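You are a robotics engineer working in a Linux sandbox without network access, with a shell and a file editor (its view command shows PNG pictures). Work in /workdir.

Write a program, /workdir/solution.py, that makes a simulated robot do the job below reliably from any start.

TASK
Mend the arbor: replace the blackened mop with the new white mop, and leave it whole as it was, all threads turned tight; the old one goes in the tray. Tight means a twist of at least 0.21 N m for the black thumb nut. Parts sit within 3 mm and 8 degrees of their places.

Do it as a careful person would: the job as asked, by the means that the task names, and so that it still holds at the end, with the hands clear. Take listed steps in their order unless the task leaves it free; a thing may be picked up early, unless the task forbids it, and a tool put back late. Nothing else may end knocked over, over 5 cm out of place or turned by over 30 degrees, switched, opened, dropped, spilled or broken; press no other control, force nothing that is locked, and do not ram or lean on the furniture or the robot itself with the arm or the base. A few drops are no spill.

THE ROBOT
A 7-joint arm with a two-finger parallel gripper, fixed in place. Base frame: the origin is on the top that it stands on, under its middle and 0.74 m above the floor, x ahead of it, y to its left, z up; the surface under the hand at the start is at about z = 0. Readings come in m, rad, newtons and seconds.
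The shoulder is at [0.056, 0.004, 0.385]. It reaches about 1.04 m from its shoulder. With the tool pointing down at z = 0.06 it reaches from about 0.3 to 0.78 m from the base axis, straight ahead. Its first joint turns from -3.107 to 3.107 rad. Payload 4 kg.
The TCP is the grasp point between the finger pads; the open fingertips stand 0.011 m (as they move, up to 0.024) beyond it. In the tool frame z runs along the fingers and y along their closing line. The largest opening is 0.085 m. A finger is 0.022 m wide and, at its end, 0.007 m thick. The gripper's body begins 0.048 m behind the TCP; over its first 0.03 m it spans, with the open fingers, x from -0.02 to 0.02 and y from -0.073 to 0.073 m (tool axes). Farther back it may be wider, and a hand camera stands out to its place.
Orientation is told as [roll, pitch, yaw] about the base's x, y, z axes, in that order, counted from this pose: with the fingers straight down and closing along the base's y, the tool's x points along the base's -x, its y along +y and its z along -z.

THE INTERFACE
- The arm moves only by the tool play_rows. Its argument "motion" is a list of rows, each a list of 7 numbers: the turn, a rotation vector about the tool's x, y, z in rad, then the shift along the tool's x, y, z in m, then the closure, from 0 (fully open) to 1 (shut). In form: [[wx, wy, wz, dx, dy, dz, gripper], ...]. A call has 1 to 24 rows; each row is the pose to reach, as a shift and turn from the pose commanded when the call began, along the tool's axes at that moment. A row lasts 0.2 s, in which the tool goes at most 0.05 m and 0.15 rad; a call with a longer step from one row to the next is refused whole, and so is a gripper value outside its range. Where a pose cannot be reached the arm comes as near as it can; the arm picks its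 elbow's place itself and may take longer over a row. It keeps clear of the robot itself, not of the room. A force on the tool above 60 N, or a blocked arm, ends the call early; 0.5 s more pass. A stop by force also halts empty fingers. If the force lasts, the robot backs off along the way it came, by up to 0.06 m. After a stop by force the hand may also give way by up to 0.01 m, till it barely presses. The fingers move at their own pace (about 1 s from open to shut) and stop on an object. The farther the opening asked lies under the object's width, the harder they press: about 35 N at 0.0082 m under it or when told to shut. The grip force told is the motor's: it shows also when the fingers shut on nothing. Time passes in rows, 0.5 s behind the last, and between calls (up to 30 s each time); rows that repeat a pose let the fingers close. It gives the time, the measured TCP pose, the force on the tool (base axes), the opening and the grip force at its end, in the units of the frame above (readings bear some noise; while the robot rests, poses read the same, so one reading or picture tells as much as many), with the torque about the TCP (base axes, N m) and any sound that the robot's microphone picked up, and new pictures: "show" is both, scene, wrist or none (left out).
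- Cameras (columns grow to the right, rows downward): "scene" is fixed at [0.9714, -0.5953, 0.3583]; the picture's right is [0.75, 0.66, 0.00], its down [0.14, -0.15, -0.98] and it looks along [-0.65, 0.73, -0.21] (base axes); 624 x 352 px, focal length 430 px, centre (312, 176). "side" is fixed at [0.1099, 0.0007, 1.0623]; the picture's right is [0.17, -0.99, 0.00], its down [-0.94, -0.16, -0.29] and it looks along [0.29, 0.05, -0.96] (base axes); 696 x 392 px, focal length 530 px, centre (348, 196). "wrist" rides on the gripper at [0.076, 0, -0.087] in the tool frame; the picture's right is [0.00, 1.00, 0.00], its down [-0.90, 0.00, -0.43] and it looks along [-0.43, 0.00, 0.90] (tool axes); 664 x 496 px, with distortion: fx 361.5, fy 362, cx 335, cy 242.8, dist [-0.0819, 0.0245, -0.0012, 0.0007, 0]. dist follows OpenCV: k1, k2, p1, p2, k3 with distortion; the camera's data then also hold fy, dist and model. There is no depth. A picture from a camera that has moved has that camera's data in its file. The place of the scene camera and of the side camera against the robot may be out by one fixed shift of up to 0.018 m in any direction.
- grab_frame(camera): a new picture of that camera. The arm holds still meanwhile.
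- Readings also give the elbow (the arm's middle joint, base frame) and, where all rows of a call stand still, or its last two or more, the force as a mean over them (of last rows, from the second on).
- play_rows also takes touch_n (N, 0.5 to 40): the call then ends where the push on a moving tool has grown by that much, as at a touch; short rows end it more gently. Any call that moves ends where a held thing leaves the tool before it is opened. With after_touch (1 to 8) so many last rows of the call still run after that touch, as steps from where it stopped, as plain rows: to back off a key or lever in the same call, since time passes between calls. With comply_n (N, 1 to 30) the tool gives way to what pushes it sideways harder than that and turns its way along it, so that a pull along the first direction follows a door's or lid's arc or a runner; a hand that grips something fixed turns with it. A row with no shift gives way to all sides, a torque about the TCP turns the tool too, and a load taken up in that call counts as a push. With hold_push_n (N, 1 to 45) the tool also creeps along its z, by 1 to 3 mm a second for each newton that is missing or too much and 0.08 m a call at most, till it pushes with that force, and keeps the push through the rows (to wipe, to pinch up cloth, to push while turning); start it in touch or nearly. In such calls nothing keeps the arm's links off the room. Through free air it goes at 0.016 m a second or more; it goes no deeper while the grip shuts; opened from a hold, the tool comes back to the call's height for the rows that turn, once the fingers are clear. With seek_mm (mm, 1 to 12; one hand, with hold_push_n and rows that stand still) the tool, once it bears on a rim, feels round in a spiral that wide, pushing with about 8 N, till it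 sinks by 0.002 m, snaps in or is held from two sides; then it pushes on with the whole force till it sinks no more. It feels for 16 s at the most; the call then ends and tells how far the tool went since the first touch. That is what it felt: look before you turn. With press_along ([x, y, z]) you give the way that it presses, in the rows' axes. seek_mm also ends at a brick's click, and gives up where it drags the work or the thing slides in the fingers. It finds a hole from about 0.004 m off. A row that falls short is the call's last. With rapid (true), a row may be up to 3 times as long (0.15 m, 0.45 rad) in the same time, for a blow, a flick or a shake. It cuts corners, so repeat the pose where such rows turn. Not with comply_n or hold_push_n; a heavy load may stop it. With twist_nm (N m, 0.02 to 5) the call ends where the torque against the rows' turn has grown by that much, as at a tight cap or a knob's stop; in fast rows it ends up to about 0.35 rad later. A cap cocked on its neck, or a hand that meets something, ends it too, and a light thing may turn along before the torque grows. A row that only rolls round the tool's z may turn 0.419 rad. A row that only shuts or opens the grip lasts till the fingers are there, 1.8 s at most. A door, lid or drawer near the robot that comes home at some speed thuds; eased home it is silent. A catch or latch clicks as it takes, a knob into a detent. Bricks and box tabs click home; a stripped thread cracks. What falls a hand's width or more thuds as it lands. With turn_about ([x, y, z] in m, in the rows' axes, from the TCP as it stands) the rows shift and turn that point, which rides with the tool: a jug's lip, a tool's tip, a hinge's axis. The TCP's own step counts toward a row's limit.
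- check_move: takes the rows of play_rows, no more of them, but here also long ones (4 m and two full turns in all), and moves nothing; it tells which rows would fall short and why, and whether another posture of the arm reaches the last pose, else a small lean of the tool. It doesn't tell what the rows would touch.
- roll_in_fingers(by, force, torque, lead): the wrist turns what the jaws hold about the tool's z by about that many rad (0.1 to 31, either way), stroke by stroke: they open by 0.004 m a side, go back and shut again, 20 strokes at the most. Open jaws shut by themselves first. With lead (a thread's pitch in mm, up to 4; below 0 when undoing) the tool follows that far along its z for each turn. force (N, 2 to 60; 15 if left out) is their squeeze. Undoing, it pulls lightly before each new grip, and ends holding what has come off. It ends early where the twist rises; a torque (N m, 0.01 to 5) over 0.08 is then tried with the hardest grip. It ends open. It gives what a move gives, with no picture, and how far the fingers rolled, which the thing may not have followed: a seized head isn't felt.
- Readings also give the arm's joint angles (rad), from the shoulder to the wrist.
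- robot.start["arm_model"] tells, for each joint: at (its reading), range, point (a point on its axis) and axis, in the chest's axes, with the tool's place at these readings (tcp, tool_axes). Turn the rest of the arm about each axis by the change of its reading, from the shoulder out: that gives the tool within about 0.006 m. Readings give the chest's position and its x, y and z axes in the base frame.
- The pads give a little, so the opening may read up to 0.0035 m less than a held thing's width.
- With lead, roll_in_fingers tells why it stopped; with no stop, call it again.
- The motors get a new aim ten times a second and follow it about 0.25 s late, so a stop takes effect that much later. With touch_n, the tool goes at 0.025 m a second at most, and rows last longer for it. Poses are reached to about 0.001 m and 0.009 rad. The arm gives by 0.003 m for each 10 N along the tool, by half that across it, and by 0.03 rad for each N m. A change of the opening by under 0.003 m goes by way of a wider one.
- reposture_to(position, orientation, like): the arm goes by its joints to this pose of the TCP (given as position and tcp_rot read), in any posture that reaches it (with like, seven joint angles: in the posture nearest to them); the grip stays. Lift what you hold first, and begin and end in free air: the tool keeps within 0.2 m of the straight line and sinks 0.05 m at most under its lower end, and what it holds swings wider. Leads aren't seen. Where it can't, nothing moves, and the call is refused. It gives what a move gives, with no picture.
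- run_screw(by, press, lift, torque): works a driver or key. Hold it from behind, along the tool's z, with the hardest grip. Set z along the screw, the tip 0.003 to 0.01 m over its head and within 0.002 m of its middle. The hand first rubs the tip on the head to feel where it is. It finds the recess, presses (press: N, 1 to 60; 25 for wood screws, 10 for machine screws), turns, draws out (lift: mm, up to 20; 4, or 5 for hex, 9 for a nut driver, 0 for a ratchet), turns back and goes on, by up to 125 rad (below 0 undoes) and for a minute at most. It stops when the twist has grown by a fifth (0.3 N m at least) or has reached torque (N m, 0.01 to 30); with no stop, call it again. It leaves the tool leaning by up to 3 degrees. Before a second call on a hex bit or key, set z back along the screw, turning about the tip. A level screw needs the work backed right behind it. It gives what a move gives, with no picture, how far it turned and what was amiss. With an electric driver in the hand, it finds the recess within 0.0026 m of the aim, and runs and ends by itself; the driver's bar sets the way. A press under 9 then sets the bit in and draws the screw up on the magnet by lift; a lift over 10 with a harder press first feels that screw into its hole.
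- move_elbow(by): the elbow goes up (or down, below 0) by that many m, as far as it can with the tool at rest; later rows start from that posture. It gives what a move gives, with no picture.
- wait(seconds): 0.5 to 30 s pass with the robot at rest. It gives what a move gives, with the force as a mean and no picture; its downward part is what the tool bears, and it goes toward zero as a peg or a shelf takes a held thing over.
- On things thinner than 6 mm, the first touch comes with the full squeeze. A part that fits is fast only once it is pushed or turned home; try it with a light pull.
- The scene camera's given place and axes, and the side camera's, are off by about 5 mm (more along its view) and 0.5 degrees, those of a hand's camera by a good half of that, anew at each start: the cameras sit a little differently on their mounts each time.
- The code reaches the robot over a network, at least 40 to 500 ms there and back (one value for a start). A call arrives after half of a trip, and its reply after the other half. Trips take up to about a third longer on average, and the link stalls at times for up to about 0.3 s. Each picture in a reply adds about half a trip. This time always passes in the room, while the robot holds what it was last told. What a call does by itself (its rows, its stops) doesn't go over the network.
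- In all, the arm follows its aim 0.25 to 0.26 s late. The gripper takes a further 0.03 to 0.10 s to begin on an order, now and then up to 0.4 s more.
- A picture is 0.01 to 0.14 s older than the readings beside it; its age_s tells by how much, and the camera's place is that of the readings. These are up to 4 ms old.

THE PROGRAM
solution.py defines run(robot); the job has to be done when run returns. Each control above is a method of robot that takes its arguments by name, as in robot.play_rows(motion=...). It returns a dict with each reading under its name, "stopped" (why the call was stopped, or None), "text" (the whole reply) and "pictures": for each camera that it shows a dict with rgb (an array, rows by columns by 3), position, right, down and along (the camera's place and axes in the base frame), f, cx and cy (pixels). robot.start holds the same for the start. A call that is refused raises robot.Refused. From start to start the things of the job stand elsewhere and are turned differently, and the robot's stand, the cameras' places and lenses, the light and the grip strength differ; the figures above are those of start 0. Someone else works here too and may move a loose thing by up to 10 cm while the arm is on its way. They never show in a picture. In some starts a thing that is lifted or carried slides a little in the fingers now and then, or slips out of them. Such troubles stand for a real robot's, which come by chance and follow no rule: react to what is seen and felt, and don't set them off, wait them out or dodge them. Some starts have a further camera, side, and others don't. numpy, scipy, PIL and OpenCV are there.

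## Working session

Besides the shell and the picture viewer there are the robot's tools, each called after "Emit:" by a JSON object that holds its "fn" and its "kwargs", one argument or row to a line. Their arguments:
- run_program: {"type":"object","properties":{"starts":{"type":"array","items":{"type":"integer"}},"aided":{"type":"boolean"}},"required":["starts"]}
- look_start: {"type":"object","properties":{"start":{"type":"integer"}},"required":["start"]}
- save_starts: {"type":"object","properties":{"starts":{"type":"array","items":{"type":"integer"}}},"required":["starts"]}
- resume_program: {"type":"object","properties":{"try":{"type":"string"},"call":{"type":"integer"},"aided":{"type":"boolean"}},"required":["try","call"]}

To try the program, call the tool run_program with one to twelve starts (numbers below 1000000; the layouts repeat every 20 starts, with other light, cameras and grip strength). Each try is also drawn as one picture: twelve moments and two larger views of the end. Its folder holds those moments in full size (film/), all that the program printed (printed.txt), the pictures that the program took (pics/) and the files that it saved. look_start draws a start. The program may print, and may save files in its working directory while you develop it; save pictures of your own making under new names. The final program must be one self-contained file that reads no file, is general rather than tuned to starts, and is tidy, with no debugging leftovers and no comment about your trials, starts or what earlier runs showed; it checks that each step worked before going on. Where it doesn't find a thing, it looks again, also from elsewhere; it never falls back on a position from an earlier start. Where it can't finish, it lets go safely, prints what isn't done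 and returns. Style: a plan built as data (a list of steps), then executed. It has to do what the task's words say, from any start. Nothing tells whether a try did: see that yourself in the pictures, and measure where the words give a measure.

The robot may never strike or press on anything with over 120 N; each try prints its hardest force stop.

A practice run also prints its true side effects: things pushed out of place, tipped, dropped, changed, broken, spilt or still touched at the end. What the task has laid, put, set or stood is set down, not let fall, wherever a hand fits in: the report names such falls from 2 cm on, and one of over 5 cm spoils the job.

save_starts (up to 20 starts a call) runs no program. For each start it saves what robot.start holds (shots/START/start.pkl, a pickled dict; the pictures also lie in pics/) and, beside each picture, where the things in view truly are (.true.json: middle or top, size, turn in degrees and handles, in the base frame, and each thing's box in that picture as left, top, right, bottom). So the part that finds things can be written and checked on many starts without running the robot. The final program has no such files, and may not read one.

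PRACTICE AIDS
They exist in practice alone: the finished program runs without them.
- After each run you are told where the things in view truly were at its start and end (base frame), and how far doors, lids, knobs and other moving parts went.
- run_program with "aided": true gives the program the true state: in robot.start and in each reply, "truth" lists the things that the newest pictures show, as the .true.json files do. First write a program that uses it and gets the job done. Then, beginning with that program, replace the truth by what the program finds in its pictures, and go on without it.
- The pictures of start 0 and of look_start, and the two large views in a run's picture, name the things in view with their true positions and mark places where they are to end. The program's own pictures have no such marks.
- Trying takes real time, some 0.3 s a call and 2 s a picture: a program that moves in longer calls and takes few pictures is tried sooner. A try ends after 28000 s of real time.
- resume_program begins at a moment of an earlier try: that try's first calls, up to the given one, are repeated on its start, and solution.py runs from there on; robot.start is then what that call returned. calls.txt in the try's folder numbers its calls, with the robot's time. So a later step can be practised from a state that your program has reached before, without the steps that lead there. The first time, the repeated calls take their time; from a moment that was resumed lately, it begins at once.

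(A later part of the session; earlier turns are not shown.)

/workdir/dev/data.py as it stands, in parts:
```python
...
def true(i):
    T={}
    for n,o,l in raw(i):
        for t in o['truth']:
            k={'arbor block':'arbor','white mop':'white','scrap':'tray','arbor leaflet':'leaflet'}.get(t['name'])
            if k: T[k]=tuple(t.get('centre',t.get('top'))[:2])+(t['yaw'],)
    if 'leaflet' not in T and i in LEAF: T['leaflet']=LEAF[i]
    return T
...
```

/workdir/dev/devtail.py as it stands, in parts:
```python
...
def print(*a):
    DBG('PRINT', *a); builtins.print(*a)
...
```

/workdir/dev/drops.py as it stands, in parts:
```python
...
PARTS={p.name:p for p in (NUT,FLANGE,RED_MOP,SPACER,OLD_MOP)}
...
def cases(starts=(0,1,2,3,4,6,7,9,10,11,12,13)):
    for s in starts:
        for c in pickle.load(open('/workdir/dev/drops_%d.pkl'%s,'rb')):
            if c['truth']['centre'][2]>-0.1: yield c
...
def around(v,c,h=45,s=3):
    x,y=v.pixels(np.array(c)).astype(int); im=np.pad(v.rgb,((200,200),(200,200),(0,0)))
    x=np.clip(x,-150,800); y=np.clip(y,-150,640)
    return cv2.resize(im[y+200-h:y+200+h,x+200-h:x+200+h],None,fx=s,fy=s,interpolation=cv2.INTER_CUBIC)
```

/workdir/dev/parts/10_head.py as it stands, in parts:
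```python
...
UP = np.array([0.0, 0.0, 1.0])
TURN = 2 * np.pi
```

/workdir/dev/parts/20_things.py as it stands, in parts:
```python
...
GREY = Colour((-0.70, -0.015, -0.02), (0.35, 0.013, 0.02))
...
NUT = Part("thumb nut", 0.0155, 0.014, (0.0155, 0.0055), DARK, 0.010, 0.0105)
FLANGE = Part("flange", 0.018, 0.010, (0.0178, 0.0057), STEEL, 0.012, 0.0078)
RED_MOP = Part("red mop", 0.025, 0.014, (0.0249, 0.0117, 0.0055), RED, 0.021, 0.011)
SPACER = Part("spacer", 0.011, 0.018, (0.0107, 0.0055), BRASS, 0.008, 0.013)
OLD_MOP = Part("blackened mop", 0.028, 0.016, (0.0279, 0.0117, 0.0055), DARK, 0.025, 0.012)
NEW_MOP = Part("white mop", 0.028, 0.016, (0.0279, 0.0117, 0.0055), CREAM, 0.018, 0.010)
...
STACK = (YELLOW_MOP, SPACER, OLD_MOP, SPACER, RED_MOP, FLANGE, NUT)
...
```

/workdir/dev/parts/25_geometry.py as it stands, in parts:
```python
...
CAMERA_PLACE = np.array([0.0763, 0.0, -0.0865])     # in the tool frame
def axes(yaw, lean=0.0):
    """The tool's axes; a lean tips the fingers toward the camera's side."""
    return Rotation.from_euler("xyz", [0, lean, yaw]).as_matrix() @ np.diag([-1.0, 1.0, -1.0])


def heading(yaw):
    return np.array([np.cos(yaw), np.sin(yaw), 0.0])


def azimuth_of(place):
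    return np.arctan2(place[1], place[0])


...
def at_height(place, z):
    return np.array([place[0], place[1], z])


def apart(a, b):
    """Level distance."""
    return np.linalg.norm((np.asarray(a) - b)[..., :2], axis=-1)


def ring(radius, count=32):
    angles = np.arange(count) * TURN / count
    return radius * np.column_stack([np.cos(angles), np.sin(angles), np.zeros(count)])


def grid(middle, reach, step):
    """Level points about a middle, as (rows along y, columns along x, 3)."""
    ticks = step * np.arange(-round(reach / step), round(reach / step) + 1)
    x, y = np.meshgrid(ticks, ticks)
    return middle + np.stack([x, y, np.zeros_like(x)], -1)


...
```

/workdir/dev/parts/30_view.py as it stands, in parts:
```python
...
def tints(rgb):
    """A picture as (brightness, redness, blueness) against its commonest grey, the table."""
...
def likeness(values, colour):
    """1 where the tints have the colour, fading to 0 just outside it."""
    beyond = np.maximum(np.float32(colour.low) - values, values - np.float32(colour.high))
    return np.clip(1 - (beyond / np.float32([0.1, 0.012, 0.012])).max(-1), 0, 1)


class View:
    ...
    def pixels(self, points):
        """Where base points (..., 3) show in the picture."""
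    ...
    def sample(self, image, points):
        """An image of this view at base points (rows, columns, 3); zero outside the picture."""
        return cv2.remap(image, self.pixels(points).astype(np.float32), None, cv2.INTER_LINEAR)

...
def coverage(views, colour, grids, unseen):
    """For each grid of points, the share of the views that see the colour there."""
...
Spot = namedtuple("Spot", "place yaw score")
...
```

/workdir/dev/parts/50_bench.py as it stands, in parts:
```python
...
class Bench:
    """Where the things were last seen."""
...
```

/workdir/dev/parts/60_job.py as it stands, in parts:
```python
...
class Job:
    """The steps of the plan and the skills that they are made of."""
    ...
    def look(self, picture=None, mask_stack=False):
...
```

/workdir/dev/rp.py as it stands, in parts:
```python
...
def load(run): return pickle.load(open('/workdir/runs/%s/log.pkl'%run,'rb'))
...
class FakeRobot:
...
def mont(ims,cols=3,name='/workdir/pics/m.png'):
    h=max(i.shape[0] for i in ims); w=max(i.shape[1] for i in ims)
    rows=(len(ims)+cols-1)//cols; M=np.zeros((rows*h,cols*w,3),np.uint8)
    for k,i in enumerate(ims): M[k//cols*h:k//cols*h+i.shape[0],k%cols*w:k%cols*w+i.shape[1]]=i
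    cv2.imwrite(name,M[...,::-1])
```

View /workdir/pics/m.png

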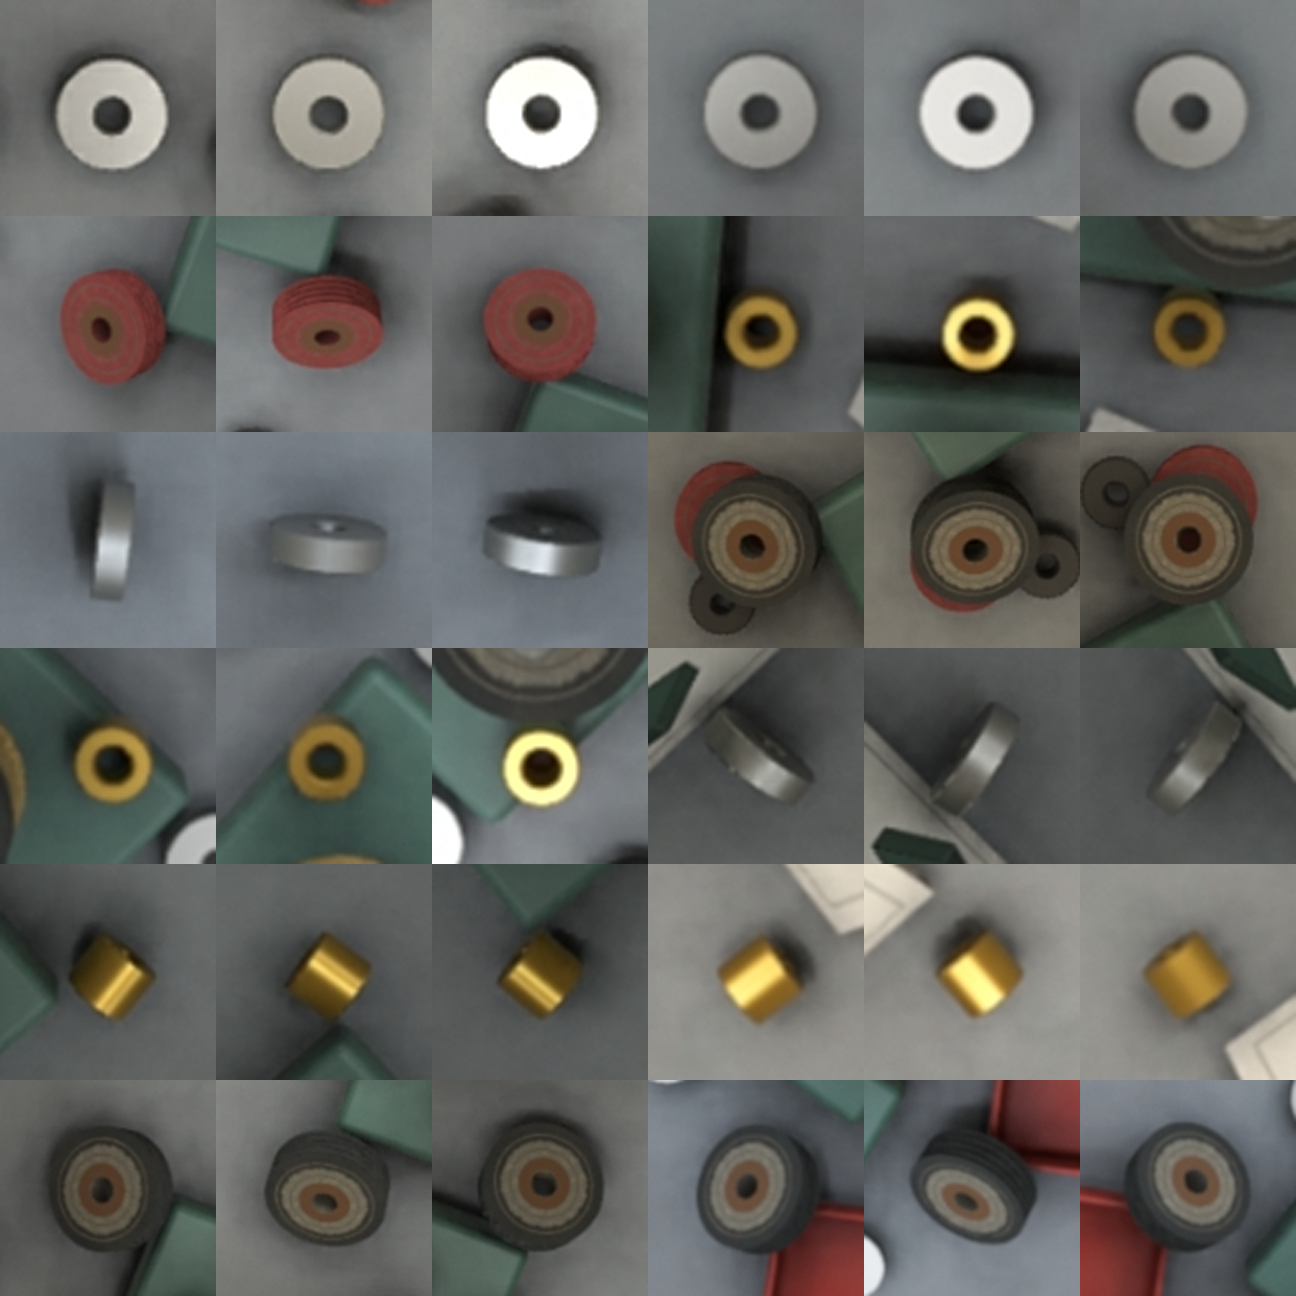

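```bash
cd /workdir && cat > dev/fit5.py <<'E'
def unit(vectors):
    return vectors / np.linalg.norm(vectors, axis=-1, keepdims=True)

RIM = ring(1.0, 20) @ Rotation.from_euler("z", TURN / 40).as_matrix()
OUTLINE = np.vstack([RIM + np.outer(np.sign(RIM[:, 1]), UP), [(x, 0, z) for x in (-1, 1) for z in (-0.6, 0, 0.6)]])

def solid_match(view, coloured, part, middles, poles, gap):
    sight = unit(middles - view.eye)
    facing = np.sum(poles * sight, axis=1, keepdims=True)
    poles = np.where(facing > 0, -poles, poles)
    across = unit(np.cross(poles, sight))
    frames = np.stack([across, np.cross(across, poles), poles], axis=1)
    size = np.array([part.edges[0], part.edges[0], part.height / 2])
    def contrast(inner, outer):
        a, b = (view.sample(view.tints, middles[:, None] + p @ frames) for p in (inner, outer))
        change = np.linalg.norm(a - b, axis=-1)
        return change / (change + CH)
    inner, outer = OUTLINE * (size - gap), OUTLINE * (size + gap)
    edge = contrast(inner, outer)
    pts = middles[:, None] + inner @ frames
    col = view.sample(coloured, pts)
    seen = view.sample(view.open, pts)
    hole = contrast(RIM[::2] * (0.0055 - gap) + size * UP, RIM[::2] * (0.0055 + gap) + size * UP).mean(1)
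    w = 0.3 * abs(facing[:, 0])
    out = (np.sqrt(edge) * (C0 + (1 - C0) * col) * seen).mean(1)
    return out * (1 - w + w * np.sqrt(hole) / H0), seen.mean(1)
CH=0.15; C0=0.3; H0=0.75
def find_solid(views, part, starts, support, count=12000, rounds=14, keep=120, seed=0):
    rng = np.random.default_rng(seed)
    coloured = [likeness(view.tints, part.colour) for view in views]
    middles = starts[rng.integers(len(starts), size=count)] + rng.normal(0, 0.002, (count, 3))
    poles = unit(rng.normal(size=(count, 3)) + np.outer(rng.random(count) < 0.4, 20 * UP))
    middles[:, 2] = support(middles) + part.radius * np.hypot(*poles.T[:2]) + part.height / 2 * abs(poles[:, 2])
    for spread in np.geomspace(1, 0.12, rounds):
        gap = 0.0012 + 0.002 * spread
        match, seen = np.sum([solid_match(v, c, part, middles, poles, gap) for v, c in zip(views, coloured)], axis=0)
        score = match / np.maximum(seen, 2.0)
        best = np.argsort(-score)[:keep]
        result = middles[best[0]], poles[best[0]] * np.sign(poles[best[0], 2]), score[best[0]]
        noise = rng.normal(0, spread, (2, keep * 10, 3)); noise[:, :keep] = 0
        middles = np.tile(middles[best], (10, 1)) + 0.003 * noise[0]
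        poles = unit(np.tile(poles[best], (10, 1)) + 0.25 * noise[1])
    return result
E
cat > dev/t5.py <<'E'
exec(open('/workdir/dev/drops.py').read()); exec(open('/workdir/dev/fit5.py').read())
import time
def truth_of(c,name): return [t for t in c['all'] if t['name']==name]
def setup(c,key):
    b=Bench(); t=truth_of(c,'arbor block')[0]
    b.arbor=Spot(at_height(t['centre'],0),np.radians(t['yaw']),1)
    b.stack=list(STACK[:{'thumb nut':6,'flange':5,'red mop':4,'spacer':3,'blackened mop':2}[c['part']]])
    out=[]
    for p,r in c[key]:
        j=Job(FakeRobot(r)); j.mount=c['mount']; j.bench=b
        v=j.look({**p,'position':j.arm.place+j.arm.axes@CAMERA_PLACE},mask_stack=True); v.rgb=p['rgb']; out.append(v)
    def support(m):
        d=m-b.arbor.place
        return 0.028*((abs(d@heading(b.arbor.yaw))<.065)&(abs(d@heading(b.arbor.yaw+TURN/4))<.045))
    return b,out,support
if __name__=='__main__':
  for c in cases():
    part=PARTS[c['part']]; T=np.array(c['truth']['centre']); tilt=min(c['truth']['tilt'],180-c['truth']['tilt'])
    b,vs,support=setup(c,'close'); t=time.time()
    starts=grid(T+[.005,-.004,0],0.025,0.003).reshape(-1,3)
    m,a,s=find_solid(vs,part,starts,support,count=4000)
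    e=(m-T)*1e3; th=np.degrees(np.arccos(a[2]))
    flag=np.abs(e).max()>2.5 or abs(th-tilt)>10
    if flag or tilt>0 or '-a' in sys.argv: print(c['start'],c['part'],'err',np.round(e,1),'tilt',tilt,'%.0f az %.0f'%(th,np.degrees(azimuth_of(a))),'yaw',c['truth']['yaw'],'s %.2f t %.1f'%(s,time.time()-t),'<<<'*int(flag))
E
python dev/t5.py
```

```text
0 spacer err [0.2 1.  5. ] tilt 0 9 az -40 yaw 10.0 s 0.76 t 1.0 <<<
0 blackened mop err [-0.2  0.8 -0.8] tilt 0 12 az -90 yaw 36.0 s 0.75 t 1.0 <<<
1 thumb nut err [ 0.1 -0.5 -1.7] tilt 0 17 az 57 yaw 36.0 s 0.86 t 1.0 <<<
1 flange err [-0.3 -0.1  2.6] tilt 0 14 az 18 yaw 5.0 s 0.93 t 1.0 <<<
1 red mop err [-0.4 -0.2 -0.5] tilt 39 37 az 108 yaw -174.0 s 0.95 t 1.0 
1 spacer err [-0.4  0.2  4.6] tilt 0 7 az 63 yaw 106.0 s 0.87 t 0.9 <<<
1 blackened mop err [-1.3 -0.7  1.1] tilt 0 39 az 177 yaw 172.0 s 0.71 t 1.0 <<<
2 thumb nut err [ 0.3 -0.4  3.2] tilt 0 8 az 28 yaw 119.0 s 0.86 t 0.9 <<<
2 flange err [-0.8 -2.9  1. ] tilt 90 77 az -106 yaw -14.0 s 0.68 t 0.8 <<<
2 blackened mop err [ 0.4  1.9 -0.1] tilt 0 45 az 105 yaw 63.0 s 0.64 t 0.9 <<<
3 thumb nut err [ 0.7 -0.6  3.2] tilt 0 20 az 109 yaw -73.0 s 0.88 t 0.9 <<<
3 blackened mop err [-0.3 -0.3 -3.9] tilt 16 13 az 178 yaw 174.0 s 0.78 t 0.6 <<<
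4 thumb nut err [  2.1  -3.2 -13.6] tilt 90 80 az -15 yaw 77.0 s 0.54 t 0.6 <<<
4 flange err [-0.7 -1.1 -0.6] tilt 0 11 az -24 yaw -39.0 s 0.93 t 0.7 <<<
4 spacer err [ 0.2 -0.6  3. ] tilt 0 4 az -19 yaw -44.0 s 0.85 t 0.6 <<<
4 blackened mop err [ 0.5  0.6 -4. ] tilt 0 15 az -151 yaw -27.0 s 0.72 t 0.6 <<<
6 thumb nut err [ 0.4 -0.3  1.9] tilt 0 20 az -100 yaw 124.0 s 0.87 t 0.6 <<<
6 flange err [ 0.3 -0.5  1. ] tilt 0 12 az -111 yaw 19.0 s 0.94 t 0.6 <<<
6 blackened mop err [-1.4 -4.9  1.2] tilt 0 53 az 163 yaw -33.0 s 0.66 t 0.6 <<<
7 spacer err [ 0.3 -0.1  4.3] tilt 0 5 az -28 yaw 12.0 s 0.92 t 0.6 <<<
7 blackened mop err [-1.7 -0.5  2.1] tilt 0 56 az -153 yaw 34.0 s 0.72 t 0.6 <<<
9 thumb nut err [-0.4  0.1  3.9] tilt 0 14 az -109 yaw 101.0 s 0.88 t 0.6 <<<
9 flange err [-4.7  9.3  1.6] tilt 90 82 az -162 yaw 107.0 s 0.79 t 0.6 <<<
9 spacer err [-0.7 -0.1  1.1] tilt 90 89 az 168 yaw -103.0 s 0.83 t 0.6 
9 blackened mop err [-0.1  0.4 -2.4] tilt 0 14 az -165 yaw 38.0 s 0.68 t 0.6 <<<
10 thumb nut err [-0.5  0.7  2.7] tilt 0 8 az -34 yaw 149.0 s 0.77 t 0.6 <<<
10 flange err [-0.6  0.1  2.5] tilt 0 11 az -83 yaw 178.0 s 0.94 t 0.6 <<<
10 spacer err [0.6 0.3 2.9] tilt 0 3 az -76 yaw 27.0 s 0.96 t 0.6 <<<
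10 blackened mop err [ 0.2  0.3 -4.2] tilt 12 13 az 145 yaw -157.0 s 0.79 t 0.6 <<<
11 thumb nut err [ 0.3 -0.8  3.1] tilt 0 19 az 128 yaw -26.0 s 0.88 t 0.6 <<<
11 spacer err [-1.2 -0.1 -0.2] tilt 90 10 az 1 yaw 43.0 s 0.75 t 0.7 <<<
11 blackened mop err [-0.5 -0.2 -3.7] tilt 0 5 az 61 yaw -88.0 s 0.78 t 0.6 <<<
12 thumb nut err [1.  0.3 3.2] tilt 0 9 az 163 yaw 149.0 s 0.79 t 0.6 <<<
12 spacer err [-0.8  0.3  2.9] tilt 0 7 az -9 yaw 110.0 s 0.79 t 0.6 <<<
12 blackened mop err [-1.3  3.9 -2.5] tilt 30 77 az 96 yaw 19.0 s 0.67 t 0.6 <<<
13 spacer err [-0.8 -0.3  4. ] tilt 0 4 az 98 yaw 180.0 s 0.74 t 0.6 <<<
13 blackened mop err [-0.  -0.6 -4.4] tilt 43 47 az 93 yaw 106.0 s 0.59 t 0.5 <<<
```

```bash
cd /workdir && cat > dev/t5b.py <<'E'
__name__='x'
exec(open('/workdir/dev/t5.py').read())
ims=[]
sel={(2,'flange'),(9,'flange'),(11,'spacer'),(4,'thumb nut'),(7,'blackened mop'),(12,'blackened mop')}
for c in cases():
    if (c['start'],c['part']) in sel:
        part=PARTS[c['part']]; b,vs,_=setup(c,'close'); h=54 if 'mop' in c['part'] else 36
        for v in vs[:2]:
            T=c['truth']['centre']; rgb=v.rgb
            ims.append(around(v,T,h,108/h))
            v.rgb=np.uint8(np.clip(np.dstack([128+v.tints[...,1]*1500,128+0*v.tints[...,0],128+v.tints[...,2]*1500]),0,255)); ims.append(around(v,T,h,108/h))
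            v.rgb=np.uint8(255*np.dstack([likeness(v.tints,part.colour),likeness(v.tints,GREY)*.6,1-v.open])); ims.append(around(v,T,h,108/h))
mont(ims,6)
E
python dev/t5b.py
```

```text
(no output)
```

View /workdir/pics/m.png

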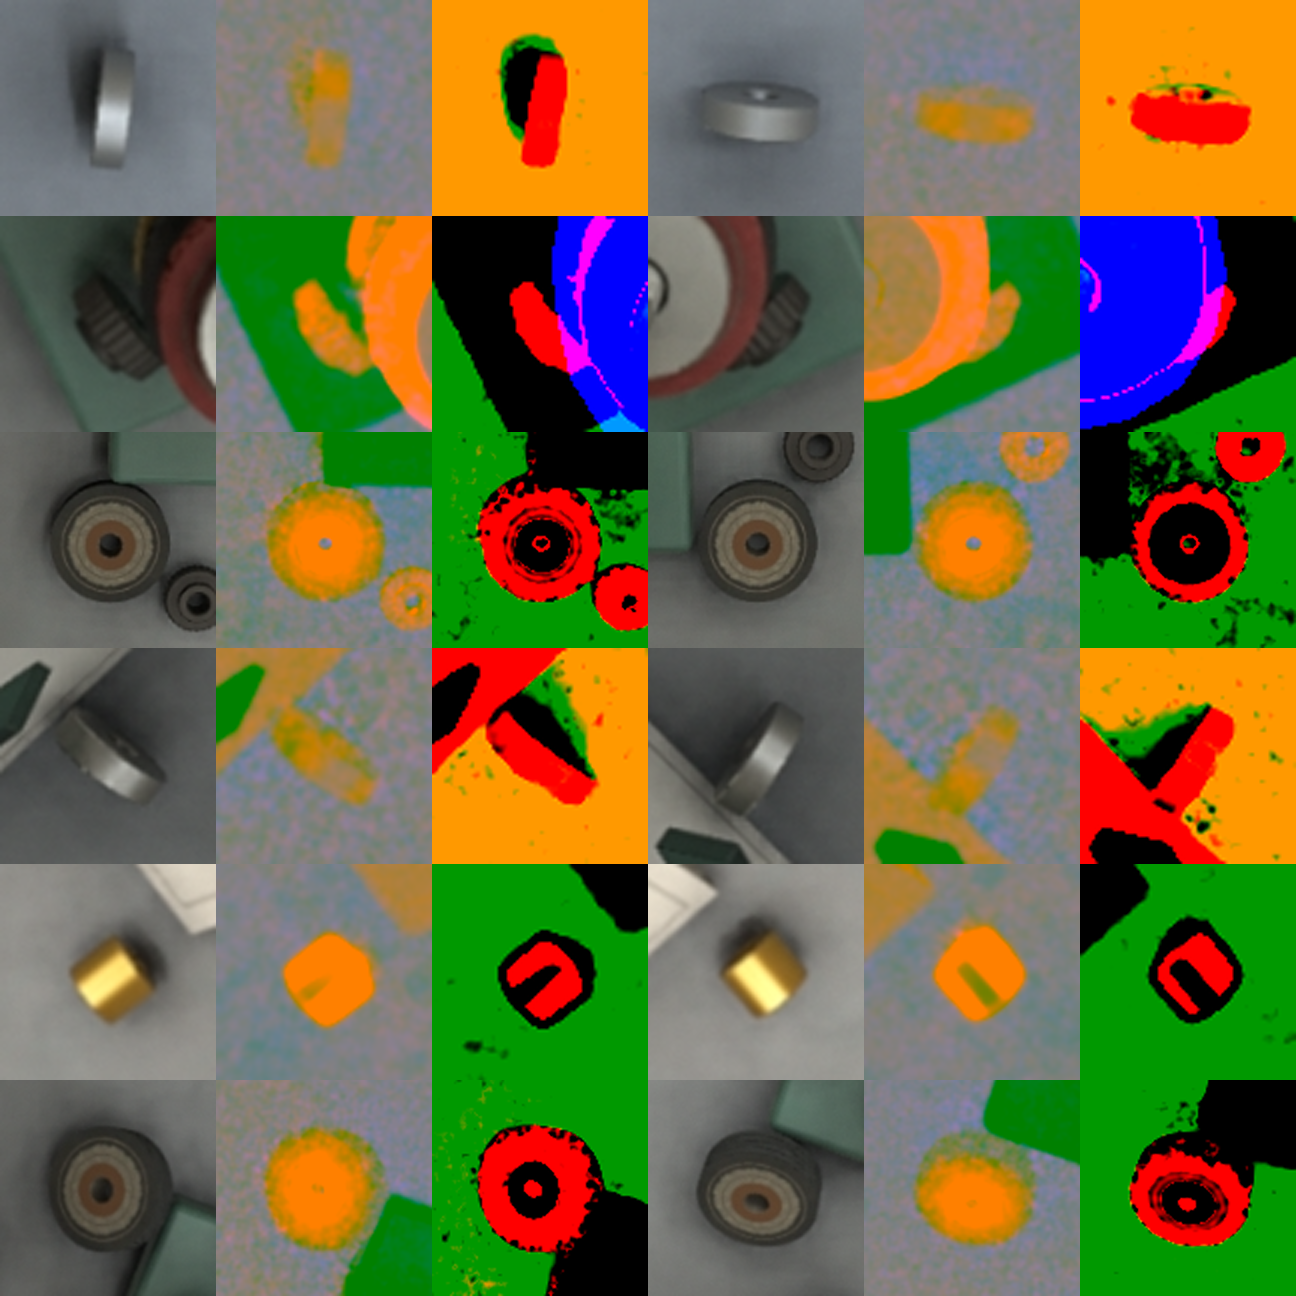

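```bash
cd /workdir && cat > dev/fit5.py <<'E'
def unit(vectors):
    return vectors / np.linalg.norm(vectors, axis=-1, keepdims=True)

RIM = ring(1.0, 16) @ Rotation.from_euler("z", TURN / 32).as_matrix()
OUTLINE = np.vstack([RIM + np.outer(np.sign(RIM[:, 1]), UP), [(x, 0, z) for x in (-1, 1) for z in (-0.6, 0, 0.6)]])
P=dict(CH=0.15,C0=0.4,CW=1,G=0.0006,FW=1.0,PW=1.0)
def solid_match(view, coloured, part, middles, poles, gap):
    sight = unit(middles - view.eye)
    facing = np.sum(poles * sight, axis=1, keepdims=True)
    poles = np.where(facing > 0, -poles, poles)
    across = unit(np.cross(poles, sight))
    frames = np.stack([across, np.cross(across, poles), poles], axis=1)
    at = lambda image, points: view.sample(image, middles[:, None] + points @ frames)
    half = part.height / 2
    def contrast(inner, outer):
        change = np.linalg.norm((at(view.tints, inner) - at(view.tints, outer)) * np.float32([1, P['CW'], P['CW']]), axis=-1)
        return (change / (change + P['CH']))**P['PW']
    size = np.array([part.edges[0], part.edges[0], half])
    seen = at(view.open, OUTLINE * size)
    edge = (contrast(OUTLINE * (size - gap), OUTLINE * (size + gap)) * seen).mean(1)
    circles = [np.vstack([RIM[::2] * (r + g) + half * UP for r in part.edges[1:]]) for g in (-gap, gap)]
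    face = contrast(*circles).mean(1) * seen.mean(1)
    col = at(coloured, OUTLINE * [part.face, part.face, half - 0.003]).mean(1)
    w = P['FW'] * np.minimum(abs(facing[:, 0]) * 1.5, 1)
    return (edge + w * face) / (1 + w) * (P['C0'] + (1 - P['C0']) * col), seen.mean(1)
def find_solid(views, part, starts, support, count=12000, rounds=14, keep=120, seed=0):
    rng = np.random.default_rng(seed)
    coloured = [likeness(view.tints, part.colour) for view in views]
    middles = starts[rng.integers(len(starts), size=count)] + rng.normal(0, 0.002, (count, 3))
    poles = unit(rng.normal(size=(count, 3)) + np.outer(rng.random(count) < 0.3, 20 * UP))
    middles[:, 2] = support(middles) + part.radius * np.hypot(*poles.T[:2]) + part.height / 2 * abs(poles[:, 2])
    for spread in np.geomspace(1, 0.1, rounds):
        gap = P['G'] + 0.0022 * spread
        match, seen = np.sum([solid_match(v, c, part, middles, poles, gap) for v, c in zip(views, coloured)], axis=0)
        score = match / np.maximum(seen, 2.0)
        best = np.argsort(-score)[:keep]
        result = middles[best[0]], poles[best[0]] * np.sign(poles[best[0], 2]), score[best[0]]
        noise = rng.normal(0, spread, (2, keep * 10, 3)); noise[:, :keep] = 0
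        middles = np.tile(middles[best], (10, 1)) + 0.003 * noise[0]
        poles = unit(np.tile(poles[best], (10, 1)) + 0.25 * noise[1])
    return result
E
cat > dev/t5c.py <<'E'
__name__='x'
exec(open('/workdir/dev/t5.py').read())
sets=eval(sys.argv[1]); res={i:[] for i in range(len(sets))}; base=dict(P)
for c in cases():
    part=PARTS[c['part']]; T=np.array(c['truth']['centre']); tilt=min(c['truth']['tilt'],180-c['truth']['tilt'])
    if tilt==0 and c['start'] not in (1,6,7,12): continue
    b,vs,support=setup(c,'close')
    for i,s in enumerate(sets):
        P.update(base); P.update(s)
        m,a,sc=find_solid(vs,part,grid(T+[.005,-.004,0],0.02,0.003).reshape(-1,3),support,count=5000)
        res[i].append((c['start'],c['part'][:6],np.linalg.norm(m-T)*1e3,abs(np.degrees(np.arccos(a[2]))-tilt),sc))
for i,s in enumerate(sets):
    r=res[i]; e=np.array([x[2:] for x in r])
    print(s,'med %.1fmm %.0fdeg minscore %.2f'%(*np.median(e[:,:2],0),e[:,2].min()),['%d %s %.0f/%.0f'%x[:4] for x in r if x[2]>4 or x[3]>14])
E
(python dev/t5c.py "[{},{'CW':3},{'CH':.4},{'CH':.4,'CW':3},{'FW':.5}]" &  python dev/t5c.py "[{'G':.0002},{'C0':.7},{'C0':.15},{'CH':.08},{'FW':.5,'CW':3,'CH':.25,'G':.0003}]"; wait)
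```

```text
{'G': 0.0002} med 1.2mm 4deg minscore 0.33 ['9 flange 11/9']
{'C0': 0.7} med 1.2mm 4deg minscore 0.46 ['9 flange 11/9']
{'C0': 0.15} med 1.3mm 5deg minscore 0.43 ['6 spacer 5/12', '9 flange 12/9', '12 spacer 4/1']
{'CH': 0.08} med 1.2mm 5deg minscore 0.56 ['9 flange 10/10', '12 spacer 5/1']
{'FW': 0.5, 'CW': 3, 'CH': 0.25, 'G': 0.0003} med 1.1mm 4deg minscore 0.32 ['4 thumb  6/12', '9 flange 12/9']
{} med 1.3mm 4deg minscore 0.45 ['6 spacer 4/15', '9 flange 11/10']
{'CW': 3} med 1.4mm 4deg minscore 0.49 ['6 spacer 4/14', '9 flange 12/10']
{'CH': 0.4} med 1.2mm 4deg minscore 0.26 ['6 spacer 4/15', '9 flange 11/9']
{'CH': 0.4, 'CW': 3} med 1.2mm 4deg minscore 0.29 ['9 flange 12/10']
{'FW': 0.5} med 1.3mm 4deg minscore 0.46 ['6 thumb  2/20', '9 flange 12/9']
```

```bash
cd /workdir && cat > dev/t5d.py <<'E'
__name__='x'
exec(open('/workdir/dev/t5.py').read())
P.update(G=.0003,C0=.6)
def draw(v,part,m,a,T,h):
    im=around(v,T,h,108/h).copy(); x0=v.pixels(np.array(T)).astype(int)-h
    R=Rotation.align_vectors([a],[UP])[0].as_matrix()
    for s in (-1,1):
        q=(v.pixels(m+(ring(part.radius,32)+s*part.height/2*UP)@R.T)-x0+.5)*108/h
        cv2.polylines(im,[q.astype(np.int32)],True,(0,255,255),1)
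    return im
ims=[]
for c in cases():
    part=PARTS[c['part']]; T=np.array(c['truth']['centre']); tilt=min(c['truth']['tilt'],180-c['truth']['tilt'])
    if tilt<20: continue
    b,vs,support=setup(c,'close')
    m,a,sc=find_solid(vs,part,grid(T+[.005,-.004,0],0.02,0.003).reshape(-1,3),support,count=5000)
    print(c['start'],c['part'],np.round((m-T)*1e3,1),tilt,np.round(np.degrees([np.arccos(a[2]),azimuth_of(a)])),round(sc,2))
    ims+=[draw(v,part,m,a,T,54 if 'mop' in c['part'] else 36) for v in vs]
mont(ims,6)
E
python dev/t5d.py
```

```text
1 red mop [-0.4 -0.3 -0.8] 39 [ 39. 107.] 0.59
2 flange [ 0.2 -0.7 -0.2] 90 [  89. -104.] 0.38
4 thumb nut [ 2.4 -1.5 -3.1] 90 [78. -9.] 0.4
9 flange [-4.3 10.2  2. ] 90 [  80. -167.] 0.43
9 spacer [-0.8 -0.2 -0.5] 90 [ 83. 168.] 0.6
11 spacer [-1.2 -0.5  0.7] 90 [ 82. 134.] 0.56
12 blackened mop [-0.5  0.3 -1.3] 30 [ 30. 110.] 0.48
13 blackened mop [-0.2  0.2 -0.8] 43 [42. 90.] 0.47
```

View /workdir/pics/m.png

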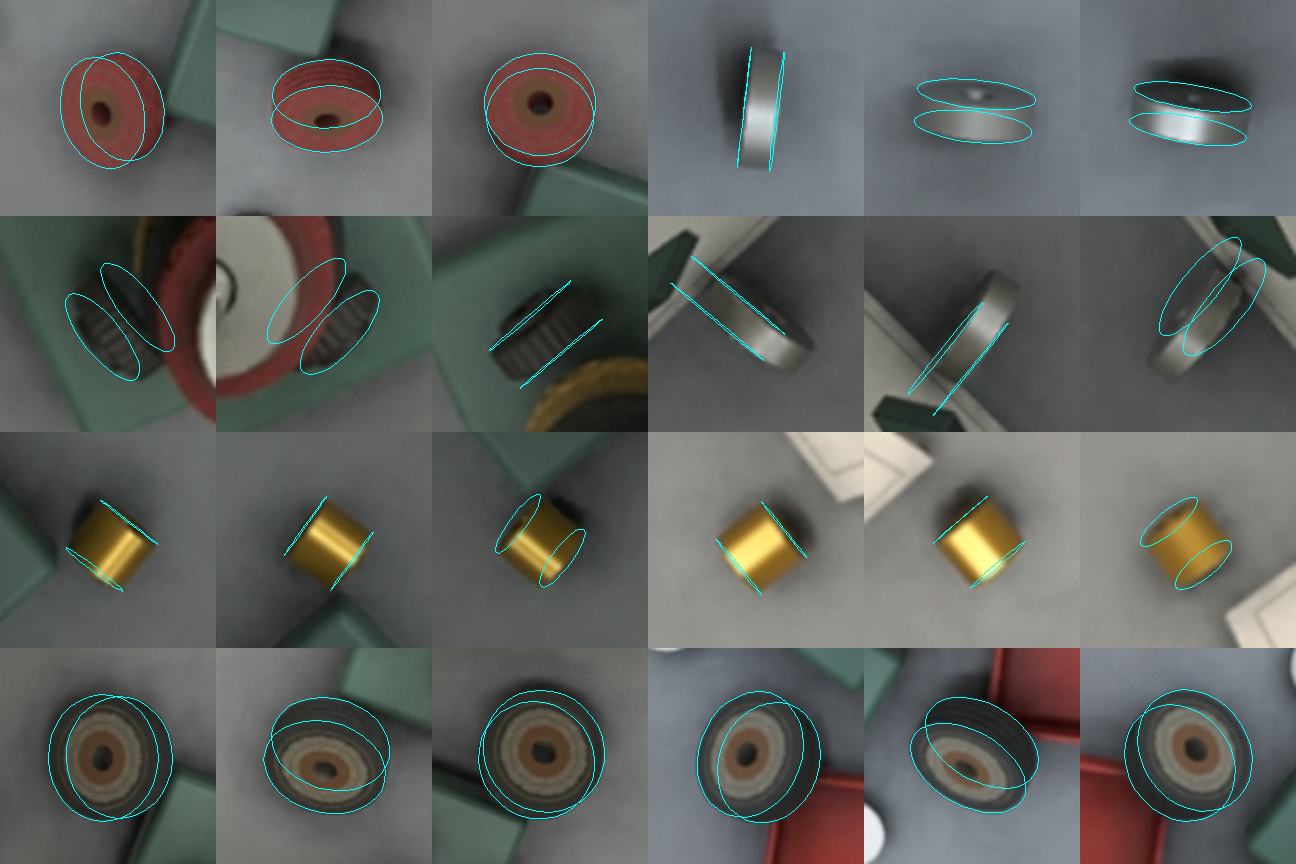

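```bash
cd /workdir && cat > dev/t5e.py <<'E'
__name__='x'
exec(open('/workdir/dev/t5.py').read())
P.update(G=.0003,C0=.5)
NAMES = {NUT: 'black thumb nut', FLANGE: 'steel flange', RED_MOP: 'red felt mop', SPACER: 'brass spacer', OLD_MOP: 'blackened mop', NEW_MOP:'white mop'}
def seeds(views,part,b,near,reach,others):
    step=0.003
    cells=grid(at_height(near,0),reach,step)
    cells[...,2]=b.support(cells)+part.height*0.75
    told=next(coverage(views,part.colour,[cells],0.0))*(1-next(coverage(views,GREY,[cells],0.0)))
    k=np.float32(apart(grid(np.zeros(3),part.radius,step),0)<=part.radius)
    w=cv2.filter2D(told,-1,k/k.sum())
    ok=(w>0.15)&(apart(cells,near)<reach)&(apart(cells,b.arbor.place)>0.03)
    for p,pl in others.items(): ok&=apart(cells,pl)>p.radius
    if b.leaflet:
        d=cells-b.leaflet.place
        ok&=~((abs(d@heading(b.leaflet.yaw))<.21)&(abs(d@heading(b.leaflet.yaw+TURN/4))<.0965))
    return cells[ok]
TRUE=pickle.load(open('/workdir/dev/true.pkl','rb'))
for c in cases(eval(sys.argv[1])):
    part=PARTS[c['part']]; T=np.array(c['truth']['centre']); tilt=min(c['truth']['tilt'],180-c['truth']['tilt'])
    b,vs,support=setup(c,'survey'); b.support=support; t=time.time()
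    l=truth_of(c,'arbor leaflet')
    if l: b.leaflet=Spot(at_height(l[0]['centre'],0),np.radians(l[0]['yaw']),1)
    others={p:np.array(t['centre']) for p in NAMES if p is not part for t in truth_of(c,NAMES[p]) if apart(t['centre'],b.arbor.place)>.01}
    st=seeds(vs,part,b,b.arbor.place,0.4,others)
    if not len(st): print(c['start'],c['part'],'no seeds'); continue
    m,a,sc=find_solid(vs,part,st,support,count=12000)
    e=np.linalg.norm(m-T)*1e3
    st2=st[apart(st,T)>part.radius+.012]
    sc2=find_solid(vs,part,st2,support,count=6000) if len(st2) else (T,0,0)
    print(c['start'],c['part'][:7],len(st),'near',(apart(st,T)<.006).sum(),'err %.0f'%e,'tilt',tilt,'%.0f'%np.degrees(np.arccos(a[2])),'s %.2f other %.2f @%.0f'%(sc,sc2[2],apart(sc2[0],T)*1e3),'t%.1f'%(time.time()-t),'<<<'*int(e>8))
E
(python dev/t5e.py "(0,1,2,3,4,6)" > /tmp/a & python dev/t5e.py "(7,9,10,11,12,13)" >/tmp/b; wait; cat /tmp/a /tmp/b)
```

```text
0 thumb n 4383 near 12 err 3 tilt 0 17 s 0.59 other 0.25 @524 t1.8 
0 flange 6908 near 13 err 2 tilt 0 1 s 0.56 other 0.35 @470 t1.6 
0 red mop 2713 near 13 err 2 tilt 0 2 s 0.51 other 0.46 @298 t1.9 
0 spacer 372 near 12 err 1 tilt 0 2 s 0.63 other 0.33 @537 t1.6 
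0 blacken 5157 near 12 err 2 tilt 0 8 s 0.53 other 0.30 @105 t1.8 
1 thumb n 2342 near 13 err 3 tilt 0 17 s 0.62 other 0.44 @398 t1.7 
1 flange 13935 near 13 err 1 tilt 0 10 s 0.63 other 0.37 @414 t1.8 
1 red mop 3111 near 12 err 1 tilt 39 40 s 0.52 other 0.41 @233 t1.8 
1 spacer 226 near 12 err 2 tilt 0 4 s 0.66 other 0.25 @297 t1.6 
1 blacken 2846 near 12 err 1 tilt 0 5 s 0.47 other 0.25 @166 t1.7 
2 thumb n 6260 near 13 err 2 tilt 0 10 s 0.55 other 0.36 @287 t1.5 
2 flange 14178 near 12 err 121 tilt 90 87 s 0.34 other 0.34 @255 t1.6 <<<
2 red mop 2773 near 12 err 0 tilt 0 12 s 0.50 other 0.47 @330 t1.9 
2 spacer 183 near 13 err 5 tilt 0 1 s 0.55 other 0.27 @339 t1.6 
2 blacken 6628 near 12 err 5 tilt 0 9 s 0.46 other 0.24 @350 t1.9 
3 thumb n 634 near 12 err 1 tilt 0 9 s 0.56 other 0.25 @338 t1.8 
3 flange 5090 near 13 err 3 tilt 0 11 s 0.58 other 0.36 @203 t1.7 
3 red mop 1439 near 12 err 1 tilt 0 3 s 0.53 other 0.41 @329 t1.7 
3 spacer 131 near 13 err 4 tilt 0 3 s 0.53 other 0.16 @521 t1.7 
3 blacken 827 near 0 err 1 tilt 16 21 s 0.52 other 0.33 @20 t1.7 
4 thumb n 2207 near 9 err 173 tilt 90 72 s 0.48 other 0.47 @173 t1.7 <<<
4 flange 11053 near 13 err 3 tilt 0 51 s 0.50 other 0.40 @125 t1.8 
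4 red mop 3059 near 12 err 3 tilt 0 7 s 0.52 other 0.44 @304 t1.9 
4 spacer 89 near 13 err 3 tilt 0 3 s 0.59 other 0.00 @0 t1.2 
4 blacken 2663 near 13 err 2 tilt 0 2 s 0.43 other 0.28 @170 t2.4 
6 thumb n 1328 near 13 err 1 tilt 0 11 s 0.54 other 0.23 @443 t1.7 
6 flange 6814 near 13 err 3 tilt 0 6 s 0.64 other 0.33 @208 t2.0 
6 red mop 1728 near 13 err 1 tilt 0 9 s 0.49 other 0.36 @271 t1.8 
6 spacer 403 near 13 err 1 tilt 0 6 s 0.58 other 0.24 @399 t1.6 
6 blacken 1632 near 13 err 6 tilt 0 2 s 0.42 other 0.29 @430 t1.8 
7 thumb n 4522 near 12 err 2 tilt 0 8 s 0.57 other 0.42 @223 t1.7 
7 flange 8335 near 13 err 0 tilt 0 7 s 0.57 other 0.38 @263 t1.6 
7 red mop 2658 near 12 err 2 tilt 0 7 s 0.54 other 0.46 @307 t2.0 
7 spacer 96 near 13 err 0 tilt 0 1 s 0.63 other 0.00 @0 t1.0 
7 blacken 5080 near 9 err 2 tilt 0 6 s 0.46 other 0.27 @40 t2.1 
9 thumb n 1284 near 11 err 3 tilt 0 8 s 0.55 other 0.22 @136 t1.8 
9 flange 5575 near 13 err 15 tilt 90 69 s 0.41 other 0.37 @190 t1.7 <<<
9 red mop 2665 near 12 err 2 tilt 0 6 s 0.54 other 0.44 @347 t1.8 
9 spacer 98 near 12 err 0 tilt 90 84 s 0.56 other 0.25 @497 t1.6 
9 blacken 1430 near 13 err 2 tilt 0 7 s 0.53 other 0.22 @148 t1.9 
10 thumb n 6156 near 13 err 2 tilt 0 16 s 0.47 other 0.46 @251 t1.7 
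10 flange 9270 near 12 err 3 tilt 0 2 s 0.56 other 0.40 @281 t1.8 
10 red mop 2817 near 12 err 1 tilt 0 6 s 0.54 other 0.45 @206 t2.2 
10 spacer 97 near 13 err 1 tilt 0 7 s 0.61 other 0.00 @0 t0.9 
10 blacken 7111 near 13 err 1 tilt 12 16 s 0.50 other 0.28 @459 t2.1 
11 thumb n 1444 near 13 err 2 tilt 0 6 s 0.55 other 0.18 @499 t1.8 
11 flange 7826 near 13 err 3 tilt 0 9 s 0.57 other 0.38 @276 t1.7 
11 red mop 2621 near 9 err 1 tilt 0 5 s 0.47 other 0.40 @211 t2.0 
11 spacer 162 near 13 err 2 tilt 90 78 s 0.53 other 0.18 @356 t1.6 
11 blacken 1997 near 13 err 1 tilt 0 6 s 0.52 other 0.23 @47 t1.7 
12 thumb n 2360 near 10 err 2 tilt 0 11 s 0.48 other 0.43 @384 t1.8 
12 flange 13196 near 9 err 0 tilt 0 2 s 0.64 other 0.45 @356 t1.9 
12 red mop 2064 near 13 err 1 tilt 0 4 s 0.53 other 0.44 @437 t1.7 
12 spacer 97 near 12 err 2 tilt 0 9 s 0.53 other 0.00 @0 t1.0 
12 blacken 2767 near 13 err 3 tilt 30 28 s 0.40 other 0.27 @327 t1.8 
13 flange 16297 near 13 err 2 tilt 0 13 s 0.59 other 0.37 @258 t1.8 
13 red mop 3148 near 13 err 3 tilt 0 7 s 0.49 other 0.37 @335 t1.8 
13 spacer 127 near 10 err 3 tilt 0 4 s 0.60 other 0.11 @589 t1.5 
13 blacken 1419 near 12 err 2 tilt 43 43 s 0.37 other 0.25 @286 t2.0 
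```

```bash
cd /workdir && python - <<'E'
s=open('dev/fit5.py').read()
s=s.replace("""    col = at(coloured, OUTLINE * [part.face, part.face, half - 0.003]).mean(1)
""","""    col = at(coloured, OUTLINE * [part.face, part.face, half - 0.003]).mean(1)
    col = col * (1 - at(coloured, OUTLINE * (size + 0.005)).mean(1))**P['OP']
""").replace("coloured = [likeness(view.tints, part.colour) for view in views]","coloured = [likeness(view.tints, part.colour) * (1 - likeness(view.tints, GREY)) for view in views]").replace("PW=1.0)","PW=1.0,OP=2)")
open('dev/fit5.py','w').write(s)
s=open('dev/t5e.py').read()
s=s.replace("P.update(G=.0003,C0=.5)","P.update(G=.0003,C0=.3)").replace("    print(c['start'],c['part'][:7]","    if e>5 or sc<sc2[2]*1.6 or sc<.3: print(c['start'],c['part'][:7]")
open('dev/t5e.py','w').write(s)
E
(python dev/t5e.py "(0,1,2,3,4,6)" > /tmp/a & python dev/t5e.py "(7,9,10,11,12,13)" >/tmp/b; wait; cat /tmp/a /tmp/b); python dev/t5c.py "[{'G':.0003,'C0':.3},{'G':.0003,'C0':.5}]"
```

```text
2 flange 14178 near 12 err 8 tilt 90 66 s 0.32 other 0.24 @328 t2.5 
2 spacer 183 near 13 err 6 tilt 0 1 s 0.50 other 0.26 @343 t1.9 
3 spacer 131 near 13 err 6 tilt 0 15 s 0.49 other 0.14 @524 t2.0 
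4 thumb n 2207 near 9 err 174 tilt 90 72 s 0.41 other 0.40 @175 t2.5 <<<
4 flange 11053 near 13 err 4 tilt 0 8 s 0.40 other 0.35 @137 t2.2 
7 thumb n 4522 near 12 err 2 tilt 0 7 s 0.57 other 0.36 @227 t2.6 
9 flange 5575 near 13 err 11 tilt 90 81 s 0.27 other 0.32 @102 t3.1 <<<
10 thumb n 6156 near 13 err 2 tilt 0 17 s 0.46 other 0.39 @249 t2.6 
12 thumb n 2360 near 10 err 2 tilt 0 14 s 0.48 other 0.36 @384 t2.6 
{'G': 0.0003, 'C0': 0.3} med 1.3mm 4deg minscore 0.30 ['6 spacer 3/14', '9 flange 12/8']
{'G': 0.0003, 'C0': 0.5} med 1.2mm 4deg minscore 0.34 ['9 flange 11/8']
```

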